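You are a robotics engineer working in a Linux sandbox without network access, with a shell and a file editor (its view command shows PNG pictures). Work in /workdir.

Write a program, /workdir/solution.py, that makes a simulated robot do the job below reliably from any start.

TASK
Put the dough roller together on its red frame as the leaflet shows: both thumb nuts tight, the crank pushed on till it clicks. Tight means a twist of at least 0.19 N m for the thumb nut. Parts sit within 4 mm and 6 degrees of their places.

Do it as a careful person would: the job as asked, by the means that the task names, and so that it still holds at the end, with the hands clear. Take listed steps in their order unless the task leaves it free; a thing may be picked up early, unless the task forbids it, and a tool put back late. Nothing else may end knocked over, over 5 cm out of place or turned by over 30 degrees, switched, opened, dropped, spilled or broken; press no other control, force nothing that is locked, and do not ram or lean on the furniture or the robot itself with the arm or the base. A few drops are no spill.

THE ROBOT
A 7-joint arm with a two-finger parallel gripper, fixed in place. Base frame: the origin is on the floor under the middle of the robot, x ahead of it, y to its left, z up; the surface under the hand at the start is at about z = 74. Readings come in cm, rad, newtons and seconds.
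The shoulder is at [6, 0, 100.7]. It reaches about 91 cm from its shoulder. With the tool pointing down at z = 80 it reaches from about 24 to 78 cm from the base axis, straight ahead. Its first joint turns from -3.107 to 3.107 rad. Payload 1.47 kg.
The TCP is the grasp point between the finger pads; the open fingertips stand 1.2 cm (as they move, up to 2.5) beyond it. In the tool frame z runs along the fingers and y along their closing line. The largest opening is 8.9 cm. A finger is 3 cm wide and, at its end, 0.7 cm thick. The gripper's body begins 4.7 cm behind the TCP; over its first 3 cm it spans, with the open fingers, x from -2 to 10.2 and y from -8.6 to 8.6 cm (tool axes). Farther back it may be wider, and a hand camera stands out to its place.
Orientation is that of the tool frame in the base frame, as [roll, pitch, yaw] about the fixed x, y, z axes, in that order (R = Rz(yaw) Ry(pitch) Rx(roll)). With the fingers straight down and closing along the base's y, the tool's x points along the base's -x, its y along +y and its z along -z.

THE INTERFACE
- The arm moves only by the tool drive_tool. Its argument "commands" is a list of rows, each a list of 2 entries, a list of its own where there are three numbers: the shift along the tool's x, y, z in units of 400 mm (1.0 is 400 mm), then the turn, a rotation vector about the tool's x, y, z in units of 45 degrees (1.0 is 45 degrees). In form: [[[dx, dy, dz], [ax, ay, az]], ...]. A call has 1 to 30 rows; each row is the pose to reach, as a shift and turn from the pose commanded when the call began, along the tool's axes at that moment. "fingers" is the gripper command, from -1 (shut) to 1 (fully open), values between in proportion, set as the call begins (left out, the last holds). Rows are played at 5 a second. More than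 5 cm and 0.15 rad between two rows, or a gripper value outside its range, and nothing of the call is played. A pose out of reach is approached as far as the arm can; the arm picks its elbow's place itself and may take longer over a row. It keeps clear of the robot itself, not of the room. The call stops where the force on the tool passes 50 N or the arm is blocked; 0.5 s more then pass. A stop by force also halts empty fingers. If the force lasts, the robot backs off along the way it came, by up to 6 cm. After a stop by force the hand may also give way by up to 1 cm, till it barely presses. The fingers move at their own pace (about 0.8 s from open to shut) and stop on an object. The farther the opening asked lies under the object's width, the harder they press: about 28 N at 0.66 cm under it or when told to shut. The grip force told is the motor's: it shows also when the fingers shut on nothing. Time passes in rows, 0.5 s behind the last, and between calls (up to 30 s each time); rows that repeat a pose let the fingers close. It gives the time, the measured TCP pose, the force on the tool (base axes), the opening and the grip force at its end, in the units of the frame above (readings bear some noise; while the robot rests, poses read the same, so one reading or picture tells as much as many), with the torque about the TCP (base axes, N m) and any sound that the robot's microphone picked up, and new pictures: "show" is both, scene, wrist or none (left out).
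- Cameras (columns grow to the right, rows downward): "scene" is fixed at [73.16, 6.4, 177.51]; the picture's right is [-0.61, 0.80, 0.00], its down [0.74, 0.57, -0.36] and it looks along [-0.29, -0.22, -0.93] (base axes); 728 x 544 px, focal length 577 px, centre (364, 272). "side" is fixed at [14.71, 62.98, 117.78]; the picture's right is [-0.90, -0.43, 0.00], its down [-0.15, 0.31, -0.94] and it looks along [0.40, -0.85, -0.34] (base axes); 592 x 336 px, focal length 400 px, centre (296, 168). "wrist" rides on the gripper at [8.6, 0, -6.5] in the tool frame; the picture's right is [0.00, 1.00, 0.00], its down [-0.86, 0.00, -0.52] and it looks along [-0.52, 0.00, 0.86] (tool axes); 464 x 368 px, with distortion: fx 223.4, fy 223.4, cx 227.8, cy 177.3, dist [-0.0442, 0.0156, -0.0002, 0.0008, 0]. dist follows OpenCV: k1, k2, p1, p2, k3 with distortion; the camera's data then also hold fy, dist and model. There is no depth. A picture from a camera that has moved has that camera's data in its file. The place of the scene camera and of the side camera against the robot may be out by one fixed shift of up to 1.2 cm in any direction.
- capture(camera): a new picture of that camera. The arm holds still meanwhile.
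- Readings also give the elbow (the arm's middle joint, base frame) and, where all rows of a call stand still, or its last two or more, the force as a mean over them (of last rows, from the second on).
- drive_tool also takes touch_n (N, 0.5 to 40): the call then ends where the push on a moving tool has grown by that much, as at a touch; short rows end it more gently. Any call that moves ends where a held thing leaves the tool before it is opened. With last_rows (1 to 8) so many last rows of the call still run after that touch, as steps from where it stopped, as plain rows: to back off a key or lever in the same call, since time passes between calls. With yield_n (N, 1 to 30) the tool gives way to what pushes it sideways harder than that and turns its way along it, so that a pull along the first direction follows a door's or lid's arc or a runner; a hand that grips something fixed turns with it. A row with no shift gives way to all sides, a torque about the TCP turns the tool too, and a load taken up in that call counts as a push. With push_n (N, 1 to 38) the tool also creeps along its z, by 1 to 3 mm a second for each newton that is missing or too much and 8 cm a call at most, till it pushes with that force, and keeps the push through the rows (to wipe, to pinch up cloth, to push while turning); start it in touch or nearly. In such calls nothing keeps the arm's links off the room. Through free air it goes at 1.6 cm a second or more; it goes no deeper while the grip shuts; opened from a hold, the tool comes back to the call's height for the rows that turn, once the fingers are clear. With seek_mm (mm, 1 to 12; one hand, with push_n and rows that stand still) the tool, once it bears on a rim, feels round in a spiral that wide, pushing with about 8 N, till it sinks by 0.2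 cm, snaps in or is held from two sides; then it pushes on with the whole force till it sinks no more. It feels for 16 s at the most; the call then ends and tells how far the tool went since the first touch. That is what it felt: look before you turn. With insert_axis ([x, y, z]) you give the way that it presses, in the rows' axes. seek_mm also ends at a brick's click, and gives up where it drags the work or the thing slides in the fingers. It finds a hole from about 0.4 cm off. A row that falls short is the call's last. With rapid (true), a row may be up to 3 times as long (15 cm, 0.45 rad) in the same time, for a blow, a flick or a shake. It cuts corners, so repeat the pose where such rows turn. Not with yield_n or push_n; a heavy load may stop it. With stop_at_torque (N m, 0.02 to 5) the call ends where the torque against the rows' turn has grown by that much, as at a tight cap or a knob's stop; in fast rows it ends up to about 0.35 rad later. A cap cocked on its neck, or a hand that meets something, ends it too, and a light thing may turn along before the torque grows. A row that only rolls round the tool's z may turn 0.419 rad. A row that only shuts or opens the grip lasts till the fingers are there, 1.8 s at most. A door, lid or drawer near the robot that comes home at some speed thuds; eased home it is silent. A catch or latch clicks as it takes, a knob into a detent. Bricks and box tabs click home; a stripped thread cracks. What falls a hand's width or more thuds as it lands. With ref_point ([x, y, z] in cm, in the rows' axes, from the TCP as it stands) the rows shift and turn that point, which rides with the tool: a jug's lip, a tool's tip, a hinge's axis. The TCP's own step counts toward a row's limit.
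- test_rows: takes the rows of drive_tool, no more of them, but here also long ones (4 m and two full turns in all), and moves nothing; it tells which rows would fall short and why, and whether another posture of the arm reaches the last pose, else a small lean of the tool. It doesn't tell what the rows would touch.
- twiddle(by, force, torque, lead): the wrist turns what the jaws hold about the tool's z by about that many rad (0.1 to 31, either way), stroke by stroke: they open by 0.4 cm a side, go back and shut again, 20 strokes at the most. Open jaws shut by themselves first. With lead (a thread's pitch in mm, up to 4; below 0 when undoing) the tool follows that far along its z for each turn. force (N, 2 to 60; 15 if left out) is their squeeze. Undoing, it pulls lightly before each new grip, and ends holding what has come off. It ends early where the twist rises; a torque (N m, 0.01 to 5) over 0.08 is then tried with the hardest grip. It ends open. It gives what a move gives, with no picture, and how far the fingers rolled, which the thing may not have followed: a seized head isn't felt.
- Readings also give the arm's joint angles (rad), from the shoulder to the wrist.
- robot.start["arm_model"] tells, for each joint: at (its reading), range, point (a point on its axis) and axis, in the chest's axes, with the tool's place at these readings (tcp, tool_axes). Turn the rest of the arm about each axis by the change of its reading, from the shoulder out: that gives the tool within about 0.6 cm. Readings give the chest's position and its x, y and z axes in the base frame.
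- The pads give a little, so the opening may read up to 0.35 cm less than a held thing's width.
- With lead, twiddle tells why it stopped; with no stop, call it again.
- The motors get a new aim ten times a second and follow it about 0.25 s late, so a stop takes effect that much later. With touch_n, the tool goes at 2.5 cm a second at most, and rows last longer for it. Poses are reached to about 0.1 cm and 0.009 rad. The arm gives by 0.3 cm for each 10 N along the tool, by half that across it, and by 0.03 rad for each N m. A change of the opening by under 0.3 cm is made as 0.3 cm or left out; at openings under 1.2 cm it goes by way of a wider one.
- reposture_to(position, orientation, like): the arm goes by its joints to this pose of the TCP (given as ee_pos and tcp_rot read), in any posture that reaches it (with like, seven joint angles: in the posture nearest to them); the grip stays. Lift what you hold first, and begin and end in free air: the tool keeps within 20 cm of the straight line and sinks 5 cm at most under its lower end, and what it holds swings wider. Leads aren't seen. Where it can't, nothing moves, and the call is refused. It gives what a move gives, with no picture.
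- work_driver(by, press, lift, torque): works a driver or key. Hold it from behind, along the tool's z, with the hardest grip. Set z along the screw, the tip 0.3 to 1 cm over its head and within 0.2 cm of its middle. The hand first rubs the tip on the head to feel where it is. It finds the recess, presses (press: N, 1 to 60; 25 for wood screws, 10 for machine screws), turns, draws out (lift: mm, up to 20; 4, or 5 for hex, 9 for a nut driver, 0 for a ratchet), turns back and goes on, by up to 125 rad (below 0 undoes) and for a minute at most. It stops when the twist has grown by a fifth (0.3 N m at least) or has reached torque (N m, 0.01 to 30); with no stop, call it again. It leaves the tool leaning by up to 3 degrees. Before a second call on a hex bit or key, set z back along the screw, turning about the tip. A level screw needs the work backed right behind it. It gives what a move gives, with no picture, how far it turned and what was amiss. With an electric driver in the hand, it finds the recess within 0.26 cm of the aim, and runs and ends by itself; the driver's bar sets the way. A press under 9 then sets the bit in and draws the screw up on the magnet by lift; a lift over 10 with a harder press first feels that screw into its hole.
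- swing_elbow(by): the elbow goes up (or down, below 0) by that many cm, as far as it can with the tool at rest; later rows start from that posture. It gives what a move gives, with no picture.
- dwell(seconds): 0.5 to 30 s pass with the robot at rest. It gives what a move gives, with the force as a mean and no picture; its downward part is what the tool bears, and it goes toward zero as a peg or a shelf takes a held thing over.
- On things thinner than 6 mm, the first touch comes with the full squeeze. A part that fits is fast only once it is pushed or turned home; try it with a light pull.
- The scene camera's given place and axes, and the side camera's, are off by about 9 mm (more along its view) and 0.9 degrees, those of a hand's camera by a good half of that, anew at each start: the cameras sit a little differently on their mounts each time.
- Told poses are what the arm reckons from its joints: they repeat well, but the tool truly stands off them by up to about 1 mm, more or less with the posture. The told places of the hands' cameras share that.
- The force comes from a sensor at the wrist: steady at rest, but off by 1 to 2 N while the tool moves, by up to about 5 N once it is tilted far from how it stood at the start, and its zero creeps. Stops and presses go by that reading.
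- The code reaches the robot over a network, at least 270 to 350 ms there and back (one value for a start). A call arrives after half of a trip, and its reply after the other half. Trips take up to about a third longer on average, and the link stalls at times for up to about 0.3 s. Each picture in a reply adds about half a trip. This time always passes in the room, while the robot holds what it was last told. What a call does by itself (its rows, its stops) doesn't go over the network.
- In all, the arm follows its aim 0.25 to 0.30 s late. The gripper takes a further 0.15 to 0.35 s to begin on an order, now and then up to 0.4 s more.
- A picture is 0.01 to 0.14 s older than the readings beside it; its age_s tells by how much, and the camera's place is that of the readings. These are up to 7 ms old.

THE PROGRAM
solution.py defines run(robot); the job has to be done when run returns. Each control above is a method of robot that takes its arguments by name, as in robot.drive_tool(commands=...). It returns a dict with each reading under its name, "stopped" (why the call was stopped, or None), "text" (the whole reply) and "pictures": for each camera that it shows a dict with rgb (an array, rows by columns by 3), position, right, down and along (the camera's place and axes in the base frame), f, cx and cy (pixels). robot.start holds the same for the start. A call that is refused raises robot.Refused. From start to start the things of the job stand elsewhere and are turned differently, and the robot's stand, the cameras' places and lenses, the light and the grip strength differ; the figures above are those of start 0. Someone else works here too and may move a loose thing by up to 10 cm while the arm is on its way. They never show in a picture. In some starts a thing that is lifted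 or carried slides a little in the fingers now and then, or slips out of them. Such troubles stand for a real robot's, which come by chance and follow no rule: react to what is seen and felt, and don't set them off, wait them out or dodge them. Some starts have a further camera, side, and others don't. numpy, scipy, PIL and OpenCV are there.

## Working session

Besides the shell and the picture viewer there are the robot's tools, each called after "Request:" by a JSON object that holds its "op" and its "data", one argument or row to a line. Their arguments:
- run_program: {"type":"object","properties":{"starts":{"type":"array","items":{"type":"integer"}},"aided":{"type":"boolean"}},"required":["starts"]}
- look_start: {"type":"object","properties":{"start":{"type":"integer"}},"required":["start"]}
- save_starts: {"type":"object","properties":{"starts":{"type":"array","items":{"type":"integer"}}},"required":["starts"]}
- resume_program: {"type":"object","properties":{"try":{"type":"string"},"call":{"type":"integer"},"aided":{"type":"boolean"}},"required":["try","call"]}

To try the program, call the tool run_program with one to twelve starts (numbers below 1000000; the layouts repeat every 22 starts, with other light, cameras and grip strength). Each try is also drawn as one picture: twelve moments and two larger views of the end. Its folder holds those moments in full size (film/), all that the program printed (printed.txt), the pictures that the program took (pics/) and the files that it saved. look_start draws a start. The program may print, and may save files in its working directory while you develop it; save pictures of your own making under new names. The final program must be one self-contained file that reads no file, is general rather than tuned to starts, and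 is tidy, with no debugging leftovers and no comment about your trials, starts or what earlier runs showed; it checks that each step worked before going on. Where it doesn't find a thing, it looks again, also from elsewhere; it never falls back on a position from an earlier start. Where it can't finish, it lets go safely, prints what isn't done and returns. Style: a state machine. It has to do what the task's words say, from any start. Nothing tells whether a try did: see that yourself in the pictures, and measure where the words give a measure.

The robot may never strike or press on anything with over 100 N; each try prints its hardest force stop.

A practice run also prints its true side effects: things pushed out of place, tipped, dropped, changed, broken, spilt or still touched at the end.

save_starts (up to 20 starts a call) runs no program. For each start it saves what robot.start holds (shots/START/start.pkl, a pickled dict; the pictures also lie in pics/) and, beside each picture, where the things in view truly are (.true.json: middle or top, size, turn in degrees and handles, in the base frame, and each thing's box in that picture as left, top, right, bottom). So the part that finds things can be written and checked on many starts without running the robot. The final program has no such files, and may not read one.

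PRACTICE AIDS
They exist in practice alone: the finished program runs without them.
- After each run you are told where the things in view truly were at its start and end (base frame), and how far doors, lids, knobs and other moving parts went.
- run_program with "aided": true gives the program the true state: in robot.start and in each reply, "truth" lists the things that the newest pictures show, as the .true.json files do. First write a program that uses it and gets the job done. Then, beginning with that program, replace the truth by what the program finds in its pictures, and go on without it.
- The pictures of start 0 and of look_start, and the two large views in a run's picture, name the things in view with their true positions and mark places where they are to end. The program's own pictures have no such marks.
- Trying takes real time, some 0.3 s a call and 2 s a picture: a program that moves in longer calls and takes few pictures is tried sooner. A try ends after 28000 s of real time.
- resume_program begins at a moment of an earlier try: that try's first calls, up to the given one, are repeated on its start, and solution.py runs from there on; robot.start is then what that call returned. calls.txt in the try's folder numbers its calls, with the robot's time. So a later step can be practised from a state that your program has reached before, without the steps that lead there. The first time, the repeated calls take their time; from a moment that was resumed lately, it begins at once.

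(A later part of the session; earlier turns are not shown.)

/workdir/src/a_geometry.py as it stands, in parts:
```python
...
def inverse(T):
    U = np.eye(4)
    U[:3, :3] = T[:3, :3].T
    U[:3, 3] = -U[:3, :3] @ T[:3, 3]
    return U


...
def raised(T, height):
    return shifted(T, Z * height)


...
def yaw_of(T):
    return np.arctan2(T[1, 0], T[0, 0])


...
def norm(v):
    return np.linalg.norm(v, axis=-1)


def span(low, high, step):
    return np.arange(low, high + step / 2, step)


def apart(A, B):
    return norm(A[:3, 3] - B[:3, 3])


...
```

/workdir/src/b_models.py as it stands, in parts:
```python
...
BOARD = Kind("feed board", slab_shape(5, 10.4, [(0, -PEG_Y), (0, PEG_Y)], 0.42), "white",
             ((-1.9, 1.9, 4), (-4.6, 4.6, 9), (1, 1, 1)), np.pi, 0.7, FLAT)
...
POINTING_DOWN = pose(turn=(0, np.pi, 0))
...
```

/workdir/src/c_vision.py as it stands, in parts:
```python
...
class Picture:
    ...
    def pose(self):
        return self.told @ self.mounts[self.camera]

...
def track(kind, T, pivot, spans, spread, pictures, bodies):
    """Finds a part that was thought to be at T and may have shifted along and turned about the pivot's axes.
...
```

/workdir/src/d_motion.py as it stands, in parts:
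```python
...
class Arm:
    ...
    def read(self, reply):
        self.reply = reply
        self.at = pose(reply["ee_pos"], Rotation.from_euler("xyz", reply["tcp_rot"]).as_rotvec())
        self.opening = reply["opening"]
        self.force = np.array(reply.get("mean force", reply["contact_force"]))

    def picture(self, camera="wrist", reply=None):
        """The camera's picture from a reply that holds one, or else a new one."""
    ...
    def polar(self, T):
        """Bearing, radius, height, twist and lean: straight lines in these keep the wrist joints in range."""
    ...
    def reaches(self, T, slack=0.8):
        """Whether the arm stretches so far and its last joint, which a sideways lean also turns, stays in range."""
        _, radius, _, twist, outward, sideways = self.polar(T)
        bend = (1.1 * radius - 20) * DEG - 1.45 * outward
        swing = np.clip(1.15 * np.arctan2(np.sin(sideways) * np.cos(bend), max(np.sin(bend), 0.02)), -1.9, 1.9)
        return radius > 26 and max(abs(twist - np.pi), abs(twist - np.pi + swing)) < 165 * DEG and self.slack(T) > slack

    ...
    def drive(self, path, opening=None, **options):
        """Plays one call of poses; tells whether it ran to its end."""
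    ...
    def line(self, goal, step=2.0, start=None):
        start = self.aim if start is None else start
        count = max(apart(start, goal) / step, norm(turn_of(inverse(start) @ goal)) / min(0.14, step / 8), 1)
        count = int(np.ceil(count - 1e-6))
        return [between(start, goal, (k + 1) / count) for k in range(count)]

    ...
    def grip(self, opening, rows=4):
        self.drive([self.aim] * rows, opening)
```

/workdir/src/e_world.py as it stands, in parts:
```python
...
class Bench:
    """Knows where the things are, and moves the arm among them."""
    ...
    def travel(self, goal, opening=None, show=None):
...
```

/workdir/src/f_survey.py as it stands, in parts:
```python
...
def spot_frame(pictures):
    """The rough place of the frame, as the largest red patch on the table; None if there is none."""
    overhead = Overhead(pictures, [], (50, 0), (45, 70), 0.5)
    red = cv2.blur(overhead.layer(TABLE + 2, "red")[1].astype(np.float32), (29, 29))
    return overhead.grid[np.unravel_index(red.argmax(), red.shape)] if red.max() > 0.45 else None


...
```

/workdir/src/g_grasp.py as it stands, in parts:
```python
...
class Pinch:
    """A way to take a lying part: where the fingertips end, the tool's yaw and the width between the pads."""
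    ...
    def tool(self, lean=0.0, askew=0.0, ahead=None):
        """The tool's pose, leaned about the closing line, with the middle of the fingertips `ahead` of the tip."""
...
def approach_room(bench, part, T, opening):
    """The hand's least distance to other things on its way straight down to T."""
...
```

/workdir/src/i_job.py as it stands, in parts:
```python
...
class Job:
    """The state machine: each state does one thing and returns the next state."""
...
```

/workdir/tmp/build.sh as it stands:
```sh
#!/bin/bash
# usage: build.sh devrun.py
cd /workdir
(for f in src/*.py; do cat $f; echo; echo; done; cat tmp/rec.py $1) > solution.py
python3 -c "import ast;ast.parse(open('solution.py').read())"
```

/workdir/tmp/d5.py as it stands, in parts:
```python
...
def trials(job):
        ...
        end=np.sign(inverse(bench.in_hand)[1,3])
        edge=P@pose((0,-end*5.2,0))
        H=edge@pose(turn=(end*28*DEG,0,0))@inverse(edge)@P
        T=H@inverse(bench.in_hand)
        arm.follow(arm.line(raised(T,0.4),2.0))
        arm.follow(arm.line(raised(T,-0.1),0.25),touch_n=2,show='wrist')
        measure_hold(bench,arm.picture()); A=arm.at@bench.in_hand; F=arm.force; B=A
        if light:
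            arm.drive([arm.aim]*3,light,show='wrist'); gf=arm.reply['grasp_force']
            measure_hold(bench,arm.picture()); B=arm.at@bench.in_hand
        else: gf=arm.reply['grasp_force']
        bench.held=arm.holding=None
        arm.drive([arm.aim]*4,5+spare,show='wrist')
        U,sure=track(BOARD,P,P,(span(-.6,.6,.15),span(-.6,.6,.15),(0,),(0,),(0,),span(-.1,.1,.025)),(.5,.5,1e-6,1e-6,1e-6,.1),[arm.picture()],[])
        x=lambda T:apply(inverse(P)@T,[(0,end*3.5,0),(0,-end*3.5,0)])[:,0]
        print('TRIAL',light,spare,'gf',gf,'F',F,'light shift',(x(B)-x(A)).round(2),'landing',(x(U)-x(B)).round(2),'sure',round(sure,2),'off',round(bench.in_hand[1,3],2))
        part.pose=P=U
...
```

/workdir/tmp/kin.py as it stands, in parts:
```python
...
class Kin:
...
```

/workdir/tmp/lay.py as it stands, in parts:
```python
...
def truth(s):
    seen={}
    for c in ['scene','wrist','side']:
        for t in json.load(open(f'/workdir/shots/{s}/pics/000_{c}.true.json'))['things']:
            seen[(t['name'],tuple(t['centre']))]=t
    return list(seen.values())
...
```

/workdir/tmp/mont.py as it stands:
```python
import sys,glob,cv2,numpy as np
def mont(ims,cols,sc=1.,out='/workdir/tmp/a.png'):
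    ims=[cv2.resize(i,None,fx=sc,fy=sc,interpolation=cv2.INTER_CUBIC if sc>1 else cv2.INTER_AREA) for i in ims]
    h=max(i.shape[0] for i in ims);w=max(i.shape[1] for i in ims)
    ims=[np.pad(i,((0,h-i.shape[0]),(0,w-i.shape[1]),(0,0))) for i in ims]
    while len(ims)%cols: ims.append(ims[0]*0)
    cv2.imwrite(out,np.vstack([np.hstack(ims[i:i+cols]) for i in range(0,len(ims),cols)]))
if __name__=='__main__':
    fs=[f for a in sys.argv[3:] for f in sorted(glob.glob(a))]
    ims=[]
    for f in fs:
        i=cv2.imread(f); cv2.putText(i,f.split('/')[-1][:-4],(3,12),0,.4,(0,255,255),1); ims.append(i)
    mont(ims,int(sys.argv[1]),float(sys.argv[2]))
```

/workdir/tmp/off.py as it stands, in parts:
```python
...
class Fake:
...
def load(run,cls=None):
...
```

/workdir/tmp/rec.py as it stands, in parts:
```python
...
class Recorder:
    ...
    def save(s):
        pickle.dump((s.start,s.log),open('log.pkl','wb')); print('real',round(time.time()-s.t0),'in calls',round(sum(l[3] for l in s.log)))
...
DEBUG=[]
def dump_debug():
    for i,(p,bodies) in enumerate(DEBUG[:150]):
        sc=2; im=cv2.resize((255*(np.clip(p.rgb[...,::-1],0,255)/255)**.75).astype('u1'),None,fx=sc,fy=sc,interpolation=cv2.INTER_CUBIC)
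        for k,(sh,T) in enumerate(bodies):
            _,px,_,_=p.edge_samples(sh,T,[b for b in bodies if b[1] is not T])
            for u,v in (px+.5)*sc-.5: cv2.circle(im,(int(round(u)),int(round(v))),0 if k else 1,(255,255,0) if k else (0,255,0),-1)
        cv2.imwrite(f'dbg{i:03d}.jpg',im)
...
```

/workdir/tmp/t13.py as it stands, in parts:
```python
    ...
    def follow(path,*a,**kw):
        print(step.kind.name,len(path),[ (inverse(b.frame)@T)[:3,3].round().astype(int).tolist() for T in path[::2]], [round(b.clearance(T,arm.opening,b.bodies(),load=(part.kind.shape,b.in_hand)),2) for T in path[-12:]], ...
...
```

Request:
{"op": "run_program", "data": {
  "starts": [0,2,5,16]
}}

```text
start 0: the program ran to its end; ended at 461 s after 215 calls; force stops 0; side effects: roller table0 is still touched; picture: runs/015_start0/film.png
truly, at the start (base frame, cm): brass bearing block middle [58.5, -53.7, 74.9], turned 139.0 degrees; brass bearing block middle [50.3, -48.3, 74.9], turned -135.0 degrees; spacer block middle [39.3, -2.8, 75.7], turned 152.0 degrees; spacer block middle [48.3, -26.1, 75.7], turned -47.0 degrees; top block middle [55.1, -35.1, 75.2], turned 163.0 degrees; top block middle [42.8, -18.9, 75.2], turned -168.0 degrees; long-axled roller middle [43.5, 12.4, 76.4], turned 6.0 degrees; short-axled roller middle [50.4, 14.1, 76.4], turned 6.0 degrees; feed board middle [71.0, -1.7, 74.5], turned 173.0 degrees; feed board middle [71.3, -22.3, 74.5], turned -162.0 degrees; top plate middle [62.4, 16.0, 74.5], turned 69.0 degrees; crank middle [72.5, -31.0, 74.9], turned 9.0 degrees; thumb nut middle [65.3, -40.2, 74.7], turned 36.0 degrees; thumb nut middle [48.1, -34.3, 74.7], turned -180.0 degrees
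truly, at the end (base frame, cm): brass bearing block middle [58.5, -53.7, 74.9], turned 139.0 degrees; brass bearing block middle [50.3, -48.3, 74.9], turned -135.0 degrees; spacer block middle [39.3, -2.8, 75.7], turned 152.0 degrees; spacer block middle [48.3, -26.1, 75.7], turned -47.0 degrees; top block middle [55.1, -35.1, 75.2], turned 163.0 degrees; top block middle [42.8, -18.9, 75.2], turned -168.0 degrees; long-axled roller middle [43.5, 12.4, 76.4], turned 6.0 degrees; short-axled roller middle [50.4, 14.1, 76.4], turned 6.0 degrees; feed board middle [71.0, -3.3, 78.4], turned 157.0 degrees; feed board middle [71.3, -22.3, 74.5], turned -162.0 degrees; top plate middle [62.4, 16.0, 74.5], turned 69.0 degrees; crank middle [72.5, -31.0, 74.9], turned 9.0 degrees; thumb nut middle [65.3, -40.2, 74.7], turned 36.0 degrees; thumb nut middle [48.1, -34.3, 74.7], turned -180.0 degrees; roller rest middle [47.1, 13.3, 75.0], turned -84.0 degrees; leaflet middle [88.7, -14.9, 87.3], turned -89.0 degrees
real 618 in calls 541

start 2: the program ran to its end; ended at 282 s after 120 calls; force stops 0; side effects: none; picture: runs/015_start2/film.png
truly, at the start (base frame, cm): brass bearing block middle [56.4, -37.7, 74.9], turned -150.0 degrees; brass bearing block middle [67.9, -26.6, 74.9], turned 133.0 degrees; spacer block middle [56.0, -31.2, 75.7], turned -26.0 degrees; spacer block middle [36.4, -30.3, 75.7], turned -12.0 degrees; top block middle [66.5, -12.9, 75.2], turned 89.0 degrees; top block middle [69.3, -19.1, 75.2], turned 160.0 degrees; long-axled roller middle [45.3, 29.8, 76.4], turned -10.0 degrees; short-axled roller middle [52.4, 29.5, 76.4], turned -10.0 degrees; feed board middle [68.7, 16.6, 74.5], turned -89.0 degrees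; feed board middle [40.4, -13.1, 74.5], turned -160.0 degrees; top plate middle [68.8, 31.7, 74.5], turned -138.0 degrees; crank middle [56.3, -20.4, 74.9], turned 16.0 degrees; thumb nut middle [79.7, -32.3, 74.7], turned 90.0 degrees; thumb nut middle [59.6, -11.4, 74.7], turned -135.0 degrees
truly, at the end (base frame, cm): brass bearing block middle [56.4, -37.7, 74.9], turned -150.0 degrees; brass bearing block middle [67.9, -26.6, 74.9], turned 133.0 degrees; spacer block middle [56.0, -31.2, 75.7], turned -26.0 degrees; spacer block middle [36.4, -30.3, 75.7], turned -12.0 degrees; top block middle [66.5, -12.9, 75.2], turned 89.0 degrees; top block middle [69.3, -19.1, 75.2], turned 160.0 degrees; long-axled roller middle [45.3, 29.8, 76.4], turned -10.0 degrees; short-axled roller middle [52.4, 29.5, 76.4], turned -10.0 degrees; feed board middle [68.7, 16.6, 74.5], turned -89.0 degrees; feed board middle [47.5, -10.1, 74.9], turned -166.0 degrees; top plate middle [68.8, 31.7, 74.5], turned -138.0 degrees; crank middle [56.3, -20.4, 74.9], turned 16.0 degrees; thumb nut middle [79.7, -32.3, 74.7], turned 90.0 degrees; thumb nut middle [59.6, -11.4, 74.7], turned -135.0 degrees; roller rest middle [48.9, 29.7, 75.0], turned -100.0 degrees
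Traceback (most recent call last):
  File "solution.py", line 837, in drive
    raise Lost("the part has left the fingers")
<run_path>.Lost: the part has left the fingers
real 444 in calls 375

start 5: the program ran to its end; ended at 391 s after 172 calls; force stops 0; side effects: roller nut1 is still touched; picture: runs/015_start5/film.png
truly, at the start (base frame, cm): brass bearing block middle [59.0, -40.2, 74.9], turned -179.0 degrees; brass bearing block middle [69.3, -39.4, 74.9], turned -13.0 degrees; spacer block middle [38.1, -35.9, 75.7], turned 100.0 degrees; spacer block middle [42.0, -23.3, 75.7], turned 87.0 degrees; top block middle [47.4, -12.3, 75.2], turned -3.0 degrees; top block middle [59.5, -27.3, 75.2], turned -141.0 degrees; long-axled roller middle [47.2, 9.1, 76.4], turned 18.0 degrees; short-axled roller middle [53.6, 12.1, 76.4], turned 18.0 degrees; feed board middle [73.6, -3.2, 74.5], turned -141.0 degrees; feed board middle [73.7, -17.6, 74.5], turned -84.0 degrees; top plate middle [68.5, 11.9, 74.5], turned -81.0 degrees; crank middle [74.0, -29.4, 74.9], turned 8.0 degrees; thumb nut middle [62.7, -49.1, 74.7], turned -160.0 degrees; thumb nut middle [47.7, -38.7, 74.7], turned 179.0 degrees
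truly, at the end (base frame, cm): brass bearing block middle [59.0, -40.2, 74.9], turned -179.0 degrees; brass bearing block middle [69.3, -39.4, 74.9], turned -13.0 degrees; spacer block middle [38.1, -35.9, 75.7], turned 100.0 degrees; spacer block middle [42.0, -23.3, 75.7], turned 87.0 degrees; top block middle [47.4, -12.3, 75.2], turned -3.0 degrees; top block middle [59.5, -27.3, 75.2], turned -141.0 degrees; long-axled roller middle [47.2, 9.1, 76.4], turned 18.0 degrees; short-axled roller middle [53.6, 12.1, 76.4], turned 18.0 degrees; feed board middle [52.5, -40.3, 74.5], turned -70.0 degrees; feed board middle [73.7, -17.6, 74.5], turned -84.0 degrees; top plate middle [68.5, 11.9, 74.5], turned -81.0 degrees; crank middle [74.0, -29.4, 74.9], turned 8.0 degrees; thumb nut middle [62.7, -49.1, 74.7], turned -160.0 degrees; thumb nut middle [47.7, -38.7, 74.8], turned 179.0 degrees
Traceback (most recent call last):
  File "solution.py", line 1320, in pick
    raise Setback("the fingers met something on their way down")
<run_path>.Setback: the fingers met something on their way down
real 540 in calls 461

start 16: the program ran to its end; ended at 393 s after 178 calls; force stops 0; side effects: none; picture: runs/015_start16/film.png
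truly, at the start (base frame, cm): brass bearing block middle [34.9, 35.6, 74.9], turned 61.0 degrees; brass bearing block middle [67.0, 3.4, 74.9], turned 91.0 degrees; spacer block middle [67.1, 42.6, 75.7], turned 65.0 degrees; spacer block middle [48.9, 26.6, 75.7], turned -5.0 degrees; top block middle [60.1, 21.0, 75.2], turned 4.0 degrees; top block middle [63.6, 51.2, 75.2], turned 78.0 degrees; long-axled roller middle [25.4, 54.3, 76.4], turned 19.0 degrees; short-axled roller middle [31.7, 57.5, 76.4], turned 19.0 degrees; feed board middle [51.6, 54.5, 74.5], turned -158.0 degrees; feed board middle [76.7, 13.0, 74.5], turned -155.0 degrees; top plate middle [40.3, 63.3, 74.5], turned -49.0 degrees; crank middle [73.0, 37.1, 74.9], turned 32.0 degrees; thumb nut middle [62.8, 26.0, 74.7], turned -78.0 degrees; thumb nut middle [86.7, 26.8, 74.7], turned 58.0 degrees
truly, at the end (base frame, cm): brass bearing block middle [34.9, 35.6, 74.9], turned 61.0 degrees; brass bearing block middle [67.0, 3.4, 74.9], turned 91.0 degrees; spacer block middle [67.1, 42.6, 75.7], turned 65.0 degrees; spacer block middle [48.9, 26.6, 75.7], turned -5.0 degrees; top block middle [60.1, 21.0, 75.2], turned 4.0 degrees; top block middle [63.6, 51.2, 75.2], turned 78.0 degrees; long-axled roller middle [25.4, 54.3, 76.4], turned 19.0 degrees; short-axled roller middle [31.7, 57.5, 76.4], turned 19.0 degrees; feed board middle [41.5, 39.3, 75.1], turned 115.0 degrees; feed board middle [76.7, 13.0, 74.5], turned -155.0 degrees; top plate middle [40.3, 63.3, 74.5], turned -49.0 degrees; crank middle [73.0, 37.1, 74.9], turned 32.0 degrees; thumb nut middle [62.8, 26.0, 74.7], turned -78.0 degrees; thumb nut middle [86.7, 26.8, 74.7], turned 58.0 degrees; roller rest middle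 [28.6, 56.0, 75.0], turned -71.0 degrees; leaflet middle [76.9, 60.9, 87.3], turned -45.0 degrees
Traceback (most recent call last):
  File "solution.py", line 1320, in pick
    raise Setback("the fingers met something on their way down")
<run_path>.Setback: the fingers met something on their way down
real 575 in calls 470
```

```bash
cd /workdir; for s in 0 2 5 16; do echo == $s; grep -hE "TRIAL|lost|setback" runs/015_start$s/out.txt | cut -c7-140; done
```

```text
== 0
None 0.5 gf 27.7 F [-0.4  0.7 -0.2] light shift [0. 0.] landing [0.06 0.09] sure 0.87 off -0.12
4.8 0.5 gf 7.3 F [-0.3  0.3 -0.2] light shift [-0.01 -0.01] landing [0.03 0.01] sure 0.83 off -0.09
None 2.5 gf 28.0 F [ 0.1  0.4 -0.2] light shift [0. 0.] landing [-0.    0.01] sure 0.82 off -0.13
4.8 2.5 gf 6.9 F [-0.4  0.4  0.2] light shift [0. 0.] landing [-0.01  0.01] sure 0.86 off -0.16
None 0.5 gf 28.1 F [-0.6  0.3  0.6] light shift [0. 0.] landing [-0.01  0.01] sure 0.84 off -0.15
4.8 0.5 gf 7.4 F [-0.7  0.4  0. ] light shift [-0.01 -0.01] landing [0.14 0.03] sure 0.86 off -0.05
None 2.5 gf 27.9 F [0.  0.  0.4] light shift [0. 0.] landing [-0.14 -0.03] sure 0.77 off -0.26
4.8 2.5 gf 7.6 F [-0.2  0.3 -0.1] light shift [0.07 0.07] landing [ 0.03 -0.  ] sure 0.82 off -0.15
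None 0.5 gf 27.6 F [-0.2  0.1  0.3] light shift [0. 0.] landing [-0.01 -0.  ] sure 0.82 off -0.16
4.8 0.5 gf 7.4 F [-0.4  0.3 -0.2] light shift [0.   0.01] landing [ 0.17 -0.02] sure 0.82 off -0.08
None 2.5 gf 27.9 F [ 0.   0.5 -0.3] light shift [0. 0.] landing [-0.1  -0.04] sure 0.78 off -0.13
4.8 2.5 gf 6.8 F [-0.6  0.6  0. ] light shift [0. 0.] landing [-0.01 -0.  ] sure 0.81 off -0.09
None 0.5 gf 27.1 F [-0.5  0.3 -0.1] light shift [0. 0.] landing [-0.08  0.  ] sure 0.81 off -0.09
4.8 0.5 gf 7.2 F [ 0.   0.  -0.1] light shift [-0.01 -0.01] landing [ 0.23 -0.51] sure 0.8 off -0.06
None 2.5 gf 27.7 F [-0.5  0.6  0.1] light shift [0. 0.] landing [0.   0.06] sure 0.79 off -0.11
4.8 2.5 gf 6.9 F [-0.5  0.7  0.1] light shift [0.01 0.01] landing [-0.03 -0.  ] sure 0.76 off -0.12
None 0.5 gf 28.2 F [-0.6  0.2  0. ] light shift [0. 0.] landing [-0.03 -0.  ] sure 0.77 off -0.11
4.8 0.5 gf 7.5 F [-0.4  0.2 -0.1] light shift [0. 0.] landing [ 0.04 -0.  ] sure 0.72 off -0.13
None 2.5 gf 27.7 F [0.  0.4 0.8] light shift [0. 0.] landing [-0.09 -0.01] sure 0.78 off -0.11
4.8 2.5 gf 7.1 F [-0.3  0.4 -0.1] light shift [-0. -0.] landing [0.07 0.05] sure 0.77 off -0.12
None 0.5 gf 27.1 F [-0.4  0.5 -0.1] light shift [0. 0.] landing [0.   0.01] sure 0.76 off -0.11
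4.8 0.5 gf 6.7 F [-0.3  0.1  0. ] light shift [0.01 0.01] landing [-0.04  0.01] sure 0.74 off -0.14
None 2.5 gf 28.2 F [-0.4  0.5  0. ] light shift [0. 0.] landing [-0.02 -0.  ] sure 0.74 off -0.15
4.8 2.5 gf 6.7 F [-0.5  0.7  0.2] light shift [-0.   -0.01] landing [-0.07 -0.02] sure 0.77 off -0.19
== 2
None 0.5 gf 27.1 F [-0.2  0.2  1.1] light shift [0. 0.] landing [-0.11 -0.01] sure 0.93 off -0.06
4.8 0.5 gf 6.7 F [-0.2  0.4  0.5] light shift [-0. -0.] landing [-0.07 -0.01] sure 0.92 off -0.07
None 2.5 gf 27.6 F [0.  0.  0.7] light shift [0. 0.] landing [-0.14 -0.03] sure 0.93 off -0.09
 at [-13.6 -13.8   4. ] # 37

4.8 2.5 gf 6.7 F [0.1 0.5 0.7] light shift [-0.01  0.  ] landing [0.04 0.  ] sure 0.93 off -0.1
None 0.5 gf 27.5 F [-0.2  0.2  1.2] light shift [0. 0.] landing [-0.09 -0.01] sure 0.91 off -0.17
4.8 0.5 gf 7.3 F [-0.2  0.   1. ] light shift [0.01 0.01] landing [-0.04 -0.  ] sure 0.92 off -0.05
None 2.5 gf 26.9 F [0.2 0.5 1.1] light shift [0. 0.] landing [-0.13 -0.02] sure 0.94 off -0.11
4.8 2.5 gf 6.3 F [-0.2  0.4  0.2] light shift [-0. -0.] landing [-0.04  0.  ] sure 0.94 off -0.04
None 0.5 gf 27.7 F [0.2 0.1 1. ] light shift [0. 0.] landing [-0.04  0.  ] sure 0.9 off -0.07
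4.8 0.5 gf 6.9 F [-0.4  0.4  1. ] light shift [-0.  0.] landing [-0.09 -0.  ] sure 0.91 off -0.07
None 2.5 gf 27.3 F [-0.3 -1.   0.8] light shift [0. 0.] landing [-0.17 -0.09] sure 0.91 off -0.09
4.8 2.5 gf 7.1 F [-0.3 -1.1  1.2] light shift [ 0.01 -0.01] landing [-0.01 -0.05] sure 0.94 off -0.06
== 5
None 0.5 gf 28.1 F [-0.1 -0.1 -0.2] light shift [0. 0.] landing [-0.02 -0.03] sure 0.68 off -0.01
4.8 0.5 gf 4.6 F [ 0.  -0.3  1.2] light shift [0.01 0.01] landing [-0.06 -0.  ] sure 0.67 off 0.04
None 2.5 gf 27.2 F [ 0.1  0.  -0.2] light shift [0. 0.] landing [0.01 0.01] sure 0.7 off 0.03
4.8 2.5 gf 4.6 F [-0.3  0.   0.2] light shift [-0.  0.] landing [-0.14 -0.02] sure 0.7 off 0.03
None 0.5 gf 27.7 F [-0.3 -0.4  0.1] light shift [0. 0.] landing [-0.08 -0.03] sure 0.7 off 0.09
4.8 0.5 gf 4.6 F [-0.3  0.1  0.7] light shift [-0.  0.] landing [0.1  0.01] sure 0.7 off 0.04
None 2.5 gf 27.7 F [-0.1 -0.1  0.5] light shift [0. 0.] landing [-0.19 -0.03] sure 0.71 off -0.02
4.8 2.5 gf 4.3 F [-0.4  0.2  0.6] light shift [-0.01 -0.01] landing [0.02 0.01] sure 0.72 off 0.01
None 0.5 gf 27.6 F [-0.4  0.   0.7] light shift [0. 0.] landing [0.09 0.01] sure 0.7 off 0.05
4.8 0.5 gf 4.6 F [-0.9  0.   0.6] light shift [-0.01 -0.01] landing [0.14 0.02] sure 0.69 off 0.03
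None 2.5 gf 28.5 F [-0.3 -0.1  0.2] light shift [0. 0.] landing [0.1  0.01] sure 0.62 off 0.03
4.8 2.5 gf 4.0 F [-0.2 -0.1 -0.1] light shift [-0.01 -0.01] landing [-0.05  0.  ] sure 0.62 off 0.02
None 0.5 gf 28.5 F [-0.3 -0.2  0.7] light shift [0. 0.] landing [0.16 0.04] sure 0.62 off 0.03
4.8 0.5 gf 4.3 F [-0.2 -0.3  0.1] light shift [0.01 0.01] landing [-0.01 -0.01] sure 0.61 off 0.09
None 2.5 gf 27.8 F [-0.1  0.   0.1] light shift [0. 0.] landing [0.07 0.01] sure 0.62 off 0.02
4.8 2.5 gf 4.3 F [-0.3 -0.3  0. ] light shift [ 0. -0.] landing [-0.02  0.01] sure 0.63 off 0.06
None 0.5 gf 27.2 F [ 0.   0.1 -0.1] light shift [0. 0.] landing [0.14 0.03] sure 0.71 off 0.04
4.8 0.5 gf 4.4 F [-0.5  0.3  0.5] light shift [0. 0.] landing [-0.02  0.  ] sure 0.72 off 0.04
== 16
None 0.5 gf 27.3 F [ 0.2  0.3 -0.5] light shift [0. 0.] landing [0.08 0.02] sure 0.89 off -0.03
4.8 0.5 gf 6.9 F [ 0.2  0.3 -0.3] light shift [0.   0.01] landing [0.01 0.01] sure 0.88 off -0.05
None 2.5 gf 27.7 F [-0.3  0.   0.4] light shift [0. 0.] landing [0.11 0.03] sure 0.87 off -0.04
4.8 2.5 gf 6.7 F [-0.2  0.   0.3] light shift [ 0. -0.] landing [ 0.03 -0.  ] sure 0.88 off -0.07
None 0.5 gf 27.3 F [ 0.2  0.3 -0.1] light shift [0. 0.] landing [0.19 0.03] sure 0.87 off -0.05
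4.8 0.5 gf 6.5 F [-0.1  0.2 -0.1] light shift [0.04 0.05] landing [0.09 0.  ] sure 0.87 off -0.06
None 2.5 gf 27.1 F [-0.1  0.1  0.2] light shift [0. 0.] landing [0.15 0.04] sure 0.89 off -0.09
4.8 2.5 gf 6.7 F [ 0.   0.1 -0.1] light shift [0.01 0.01] landing [-0.15 -0.06] sure 0.87 off -0.05
None 0.5 gf 27.1 F [ 0.3 -1.   3.1] light shift [0. 0.] landing [0.83 0.13] sure 0.45 off -0.1
4.8 0.5 gf 6.9 F [-0.1  0.1 -0.5] light shift [-0.07 -0.06] landing [0.49 0.21] sure 0.45 off 0.05
None 2.5 gf 28.0 F [-0.2 -0.4  1.4] light shift [0. 0.] landing [ 0.3  -0.42] sure 0.46 off 0.05
4.8 2.5 gf 7.0 F [ 0.1 -0.4  1. ] light shift [-0.02 -0.02] landing [ 0.14 -0.26] sure 0.41 off 0.11
None 0.5 gf 27.2 F [0.2 0.1 0.5] light shift [0. 0.] landing [ 0.32 -0.45] sure 0.44 off 0.06
4.8 0.5 gf 7.0 F [0.2 0.3 0.7] light shift [-0.03 -0.02] landing [-0.09 -0.41] sure 0.43 off 0.12
None 2.5 gf 27.7 F [ 0.2  0.5 -0.4] light shift [0. 0.] landing [-0.4  -0.42] sure 0.43 off 0.08
4.8 2.5 gf 7.3 F [ 0.1  0.4 -0.7] light shift [-0.02 -0.01] landing [ 0.27 -0.45] sure 0.41 off 0.14
None 0.5 gf 27.9 F [ 0.   0.4 -0.5] light shift [0. 0.] landing [ 0.14 -1.02] sure 0.43 off 0.18
 at [-8.7  6.4  4. ] # 166

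4.8 0.5 gf 7.2 F [-0.1  0.5 -0.6] light shift [-0.03  0.  ] landing [ 0.72 -0.6 ] sure 0.49 off -0.04
```

```bash
cd /workdir; cat > tmp/d6.py <<'E'
VERBOSE=False
LIMIT=[130,400]
def trials(job):
    bench=job.bench; arm=bench.arm
    job.steps=job.steps[8:10]
    state=job.survey
    for _ in range(20):
        try: state=state()
        except Setback as e: job.setback=e; print('setback',e); state=job.recover
        if state==job.take: break
    part=job.part
    def see():
        part.pose,sure=track(BOARD,part.pose,part.pose,(span(-2,2,.25),span(-2,2,.25),(0,),(0,),(0,),span(-.4,.4,.05)),(.5,.5,1e-6,1e-6,1e-6,.1),[arm.picture()],[])
        DEBUG.append((arm.picture(),[part.body])); return sure
    # friction: light grip, push down
    T=part.pose@Pinch((0,0,0.6),yaw_of(job.grasp.tool@POINTING_DOWN),5).tool()
    arm.follow(arm.line(raised(T,3)),6.5); arm.follow(arm.line(T,.5),touch_n=4)
    arm.grip(4.85); print('grip',arm.reply['grasp_force'],arm.force)
    for k in range(1,8):
        arm.drive([raised(T,-.12*k)]*3); print('push',round(arm.at[2,3]-T[2,3],2),arm.force,arm.reply['grasp_force'])
    arm.grip(6.5); arm.follow(arm.line(raised(T,5)),show='wrist'); see()
    for d,under in ((2.0,0.2),(2.0,0.4),(2.0,3.0),(1.3,3.0)):
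        opts=[]
        for u in (-1,1):
          for v in (-1,1):
            diag=np.array([u,v,0])/2**.5
            tip=np.array([2.5*u,5.2*v,0.15])+diag*(1.5-d)
            for yaw in (np.arctan2(v,u),):
                T=part.pose@Pinch(tip,yaw,2*d).tool()
                if arm.reaches(T) and approach_room(bench,part,T,2*d+1.2)>.3: opts.append((abs(arm.polar(T)[3]-np.pi),T))
        T=min(opts,key=lambda o:o[0])[1]
        bench.travel(raised(T,3),2*d+1.2); arm.follow(arm.line(T,.5),touch_n=4)
        arm.grip(2*d+0.3); w=arm.opening
        for _ in range(5):
            w-=.3; arm.drive([T]*3,w); print('  w',round(w,2),arm.opening,arm.reply['grasp_force'])
            if arm.reply['grasp_force']>2: break
        arm.drive([T]*4,max(arm.opening-under,0) if under>.35 else None,show='wrist'); was=part.pose; s=see()
        print('CORNER',d,under,'w',arm.opening,'gf',arm.reply['grasp_force'],'moved',round(apart(was,part.pose),2),round(s,2))
        arm.follow(arm.line(raised(T,2)),show='wrist'); DEBUG.append((arm.picture(),[(BOARD.shape,arm.at@inverse(T)@part.pose)])); print('  lifted w',arm.opening,arm.reply['grasp_force'],arm.reply['stopped'])
        arm.drive([arm.aim]*20,show='wrist'); DEBUG.append((arm.picture(),[(BOARD.shape,arm.at@inverse(T)@part.pose)])); print('  later w',arm.opening,arm.reply['grasp_force'],arm.reply['stopped'])
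        arm.follow(arm.line(raised(T,.2),.5),touch_n=3); arm.grip(2*d+1.5); arm.follow(arm.line(raised(T,5)),show='wrist'); see()
def run(robot):
    import sys
    robot=Recorder(robot); np.set_printoptions(suppress=True)
    out=sys.stdout; sys.stdout=open('out.txt','w',buffering=1)
    try:
        job=Job(robot); trials(job)
    except Exception:
        traceback.print_exc(file=sys.stdout); traceback.print_exc(limit=-1,file=out)
    finally:
        sys.stdout=out
        robot.save(); dump_debug()
E
tmp/build.sh tmp/d6.py
```

```text
(no output)
```

Request:
{"op": "run_program", "data": {
  "starts": [2]
}}

```text
start 2: the program ran to its end; ended at 205 s after 76 calls; force stops 0; side effects: none; picture: runs/016_start2/film.png
truly, at the start (base frame, cm): brass bearing block middle [56.4, -37.7, 74.9], turned -150.0 degrees; brass bearing block middle [67.9, -26.6, 74.9], turned 133.0 degrees; spacer block middle [56.0, -31.2, 75.7], turned -26.0 degrees; spacer block middle [36.4, -30.3, 75.7], turned -12.0 degrees; top block middle [66.5, -12.9, 75.2], turned 89.0 degrees; top block middle [69.3, -19.1, 75.2], turned 160.0 degrees; long-axled roller middle [45.3, 29.8, 76.4], turned -10.0 degrees; short-axled roller middle [52.4, 29.5, 76.4], turned -10.0 degrees; feed board middle [68.7, 16.6, 74.5], turned -89.0 degrees; feed board middle [40.4, -13.1, 74.5], turned -160.0 degrees; top plate middle [68.8, 31.7, 74.5], turned -138.0 degrees; crank middle [56.3, -20.4, 74.9], turned 16.0 degrees; thumb nut middle [79.7, -32.3, 74.7], turned 90.0 degrees; thumb nut middle [59.6, -11.4, 74.7], turned -135.0 degrees
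truly, at the end (base frame, cm): brass bearing block middle [56.4, -37.7, 74.9], turned -150.0 degrees; brass bearing block middle [67.9, -26.6, 74.9], turned 133.0 degrees; spacer block middle [56.0, -31.2, 75.7], turned -26.0 degrees; spacer block middle [36.4, -30.3, 75.7], turned -12.0 degrees; top block middle [66.5, -12.9, 75.2], turned 89.0 degrees; top block middle [69.3, -19.1, 75.2], turned 160.0 degrees; long-axled roller middle [45.3, 29.8, 76.4], turned -10.0 degrees; short-axled roller middle [52.4, 29.5, 76.4], turned -10.0 degrees; feed board middle [68.7, 16.6, 74.5], turned -89.0 degrees; feed board middle [45.1, -13.1, 74.5], turned -147.0 degrees; top plate middle [68.8, 31.7, 74.5], turned -138.0 degrees; crank middle [56.3, -20.4, 74.9], turned 16.0 degrees; thumb nut middle [79.7, -32.3, 74.7], turned 90.0 degrees; thumb nut middle [59.6, -11.4, 74.7], turned -135.0 degrees
real 194 in calls 159
```

```bash
cd /workdir; cat runs/016_start2/out.txt | cut -c1-150
```

```text
feed board # 7 t 28.8 fit [-27.  33.  82. 228.  -0.  -0.] 6.5
grip 6.3 [0.18 0.2  0.27]
push 0.01 [-0.47  0.45  2.77] 5.7
push 0.01 [-1.62  0.89  5.51] 5.9
push -0.03 [-2.07  1.04  6.81] 5.9
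push -0.18 [-0.54  0.89  6.4 ] 5.4
push -0.26 [-0.23  0.85  6.97] 6.0
push -0.35 [-0.02  0.71  6.88] 6.0
push -0.56 [-0.35  0.88  7.02] 6.0
  w 3.98 3.95 0.2
  w 3.68 3.69 0.6
  w 3.38 3.48 0.0
  w 3.08 3.08 0.3
  w 2.78 2.89 0.0
CORNER 2.0 0.2 w 2.89 gf 0.0 moved 0.63 0.69
  lifted w 2.89 0.1 None
  later w 2.89 0.1 None
  w 3.98 3.95 0.1
  w 3.68 3.69 0.5
  w 3.38 3.4 0.2
  w 3.08 3.12 0.1
  w 2.78 2.79 0.0
CORNER 2.0 0.4 w 2.39 gf 0.1 moved 0.68 0.66
  lifted w 2.39 0.0 None
  later w 2.39 0.0 None
  w 4.01 4.01 0.1
  w 3.71 3.72 0.1
  w 3.41 3.51 0.0
  w 3.11 3.12 0.0
  w 2.81 2.72 0.2
CORNER 2.0 3.0 w 0.0 gf 20.9 moved 1.88 0.72
  lifted w 0.0 21.0 None
  later w 0.0 21.1 None
  w 2.59 2.6 0.4
  w 2.29 2.28 0.1
  w 1.99 2.07 0.1
  w 1.69 1.73 0.2
  w 1.39 1.2 0.3
CORNER 1.3 3.0 w 0.0 gf 22.5 moved 1.26 0.74
  lifted w 0.0 23.0 None
  later w 0.0 22.3 None
```

```bash
cd /workdir; cat tmp/kin.py tmp/lay.py tmp/t13.py; ls shots | wc -l; ls shots/0 shots/0/pics
```

```text
import numpy as np
from scipy.spatial.transform import Rotation as Rot
def rotv(v): return Rot.from_rotvec(v).as_matrix()
class Kin:
    def __init__(s,start):
        m=start['arm_model']; C=np.array(start['chest axes']).T; c=np.array(start['chest position'])
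        s.q0=np.array(m['at']); s.lim=np.array(m['range'])
        s.pts=np.array(m['point'])+c; s.ax=np.array(m['axis']); s.ax/=np.linalg.norm(s.ax,axis=1)[:,None]
        s.p0=np.array(m['tcp'])+c; s.R0=Rot.from_matrix(np.array(m['tool_axes']).T).as_matrix()
        s.K=[np.cross(np.eye(3),a) for a in s.ax]; s.K2=[k@k for k in s.K]
    def fk(s,q):
        R=np.eye(3);t=np.zeros(3);P=[];A=[]
        for i in range(7):
            P.append(R@s.pts[i]+t);A.append(R@s.ax[i])
            d=q[i]-s.q0[i]
            R=R@(np.eye(3)+np.sin(d)*s.K[i]+(1-np.cos(d))*s.K2[i]); t=P[-1]-R@s.pts[i]
        return R@s.p0+t,R@s.R0,np.array(P),np.array(A)
    def ik(s,p,R,q,it=60):
        q=np.array(q,float)
        for _ in range(it):
            pp,RR,P,A=s.fk(q)
            e=np.r_[(p-pp)/30,Rot.from_matrix(R@RR.T).as_rotvec()]
            if np.abs(e).max()<3e-4: return q,True
            J=np.vstack([np.cross(A,pp-P).T/30,A.T])
            dq=J.T@np.linalg.solve(J@J.T+1e-4*np.eye(6),e)
            q=np.clip(q+dq*min(1,.4/np.abs(dq).max()),s.lim[:,0]+.03,s.lim[:,1]-.03)
        return q,False
if __name__=='__main__':
    import pickle
    st=pickle.load(open('/workdir/shots/0/start.pkl','rb'));k=Kin(st)
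    L=pickle.load(open('/workdir/runs/005_start0/log.pkl','rb'))
    np.set_printoptions(precision=3,suppress=True)
    for l in L[::2]:
        r=l['state'];p,R,P,A=k.fk(r['joint angles']);print(p-r['ee_pos'],Rot.from_matrix(R@Rot.from_euler('xyz',r['tcp_rot']).as_matrix().T).as_rotvec())
    print(k.fk(np.zeros(7)))
    from lib0 import down
    for tilt in (0,10,20,30,40,50,60,70):
        q=np.array([0,.5,0,1.4,0,.9,0]);best=None
        for x in np.arange(65,100,.25):
            q,ok=k.ik(np.array([x,0,75.5]),down(180,tilt),q)
            if ok: best=(x-6,q.copy())
        print(tilt,best)
import pickle, json, numpy as np, cv2
def truth(s):
    seen={}
    for c in ['scene','wrist','side']:
        for t in json.load(open(f'/workdir/shots/{s}/pics/000_{c}.true.json'))['things']:
            seen[(t['name'],tuple(t['centre']))]=t
    return list(seen.values())
if __name__=='__main__':
  tiles=[]
  for s in range(22):
    T=truth(s)
    print(s,[(t['name'][:7],t['centre'][:2],round(np.hypot(t['centre'][0]-6,t['centre'][1]),1)) for t in T if np.hypot(t['centre'][0]-6,t['centre'][1])>70])
    p=pickle.load(open(f'shots/{s}/start.pkl','rb'))['pictures']['scene']
    k=3.6
    X,Y=np.meshgrid(110-np.arange(int(100*k))/k,75-np.arange(int(145*k))/k,indexing='ij')
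    P=np.stack([X,Y,X*0+74.5],-1)-p['position']
    u=p['f']*(P@p['right'])/(P@p['along'])+p['cx'];v=p['f']*(P@p['down'])/(P@p['along'])+p['cy']
    im=cv2.remap(p['rgb'][...,::-1].copy(),u.astype('f4'),v.astype('f4'),1)
    cv2.circle(im,(int(75*k),int(104*k)),int(71*k),(0,255,0),1); cv2.putText(im,str(s),(5,20),0,.7,(0,255,255),2)
    tiles.append(im)
  from mont import mont
  mont(tiles[:12],4);mont(tiles[12:],4,out='tmp/b.png')
from off import *
# dry run of routes
b,P,log=prep('012_start0'); arm=b.arm
d=pickle.load(open('/workdir/runs/012_start0/state08_114.pkl','rb'))
for p,v in zip(b.parts,d['parts']): p.pose,p.fitted,p.last_seen,p.tumbled=v
b.rest=d['rest']
steps=leaflet_steps()
for k,step in ((3,steps[8]),(4,steps[9]),(2,steps[10]),(9,steps[12]),(5,steps[13])):
    part=b.parts[k]; g=useful_grasp(b,part,part.pose)
    if g is None: print('none',k); continue
    arm.aim=arm.at=raised(part.pose@g.tool,4); arm.reply['joint angles'][6]=np.pi-arm.polar(arm.aim)[3]
    b.held=part; b.in_hand=inverse(g.tool); arm.holding=arm.opening=g.width
    step.seat=seat_in_reach(b,step)
    def follow(path,*a,**kw):
        print(step.kind.name,len(path),[ (inverse(b.frame)@T)[:3,3].round().astype(int).tolist() for T in path[::2]], [round(b.clearance(T,arm.opening,b.bodies(),load=(part.kind.shape,b.in_hand)),2) for T in path[-12:]], arm.reaches(path[-1]), arm.polar(path[-1])*[57,1,1,57,57,57]); raise Setback('x')
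    arm.follow=follow; t=time.time()
    try: step.method(b,step)
    except Setback as e: print(e,round(time.time()-t,1))
22
shots/0:
pics
start.pkl

shots/0/pics:
000_scene.json
000_scene.png
000_scene.true.json
000_side.json
000_side.png
000_side.true.json
000_wrist.json
000_wrist.png
000_wrist.true.json
```

```bash
cd /workdir; cat > tmp/t15.py <<'E'
exec(open('/workdir/tmp/off.py').read())
from kin import Kin
for s in range(22):
    st=pickle.load(open(f'/workdir/shots/{s}/start.pkl','rb')); b=Bench(Fake(st))
    c=spot_frame([b.arm.picture('scene'),b.arm.picture('wrist')])
    lf=[t for t in truth(s) if t['name']=='leaflet']
    print(s,c.round(1),round(norm(c-b.arm.shoulder[:2]),1),b.arm.shoulder.round(1),[t['centre'] for t in lf][:1])
k=Kin(st); print(k.lim)
E
python3 tmp/t15.py
```

```text
0 [ 56.  -12.5] 51.5 [  6.    0.  100.7] []
1 [ 57.5 -19. ] 54.9 [  6.    0.  100.7] []
2 [55.5  0.5] 49.5 [  6.    0.  100.7] []
3 [ 55. -22.] 53.7 [  6.   -0.  100.7] []
4 [62. -4.] 56.1 [  6.   -0.  100.7] []
5 [ 61.  -13.5] 56.6 [  6.    0.  100.7] []
6 [57.5  1.5] 51.5 [  6.    0.  100.7] []
7 [55.5  3. ] 49.6 [  6.    0.  100.7] []
8 [ 57. -13.] 52.6 [  6.   -0.  100.7] []
9 [60.5 -8. ] 55.1 [  6.   -0.  100.7] []
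10 [56. -7.] 50.5 [  6.   -0.  100.7] []
11 [ 55.5 -12.5] 51.0 [  6.    0.  100.7] []
12 [54.  1.] 48.0 [  6.   -0.  100.7] []
13 [55.   1.5] 49.0 [  6.   -0.  100.7] []
14 [ 55. -12.] 50.4 [  6.    0.  100.7] []
15 [55.  1.] 49.0 [  6.    0.  100.7] []
16 [52.  39.5] 60.6 [  6.   -0.  100.7] []
17 [ 56.5 -23.5] 55.7 [  6.    0.  100.7] []
18 [ 56.5 -11.5] 51.8 [  6.    0.  100.7] []
19 [ 61.5 -15.5] 57.6 [  6.    0.  100.7] []
20 [ 54.5 -14. ] 50.5 [  6.   -0.  100.7] []
21 [ 65.5 -12. ] 60.7 [  6.    0.  100.7] []
[[-3.054  3.054]
 [-2.025  2.059]
 [-3.054  3.054]
 [-0.052  3.159]
 [-3.054  3.054]
 [-1.658  3.107]
 [-3.054  3.054]]
```

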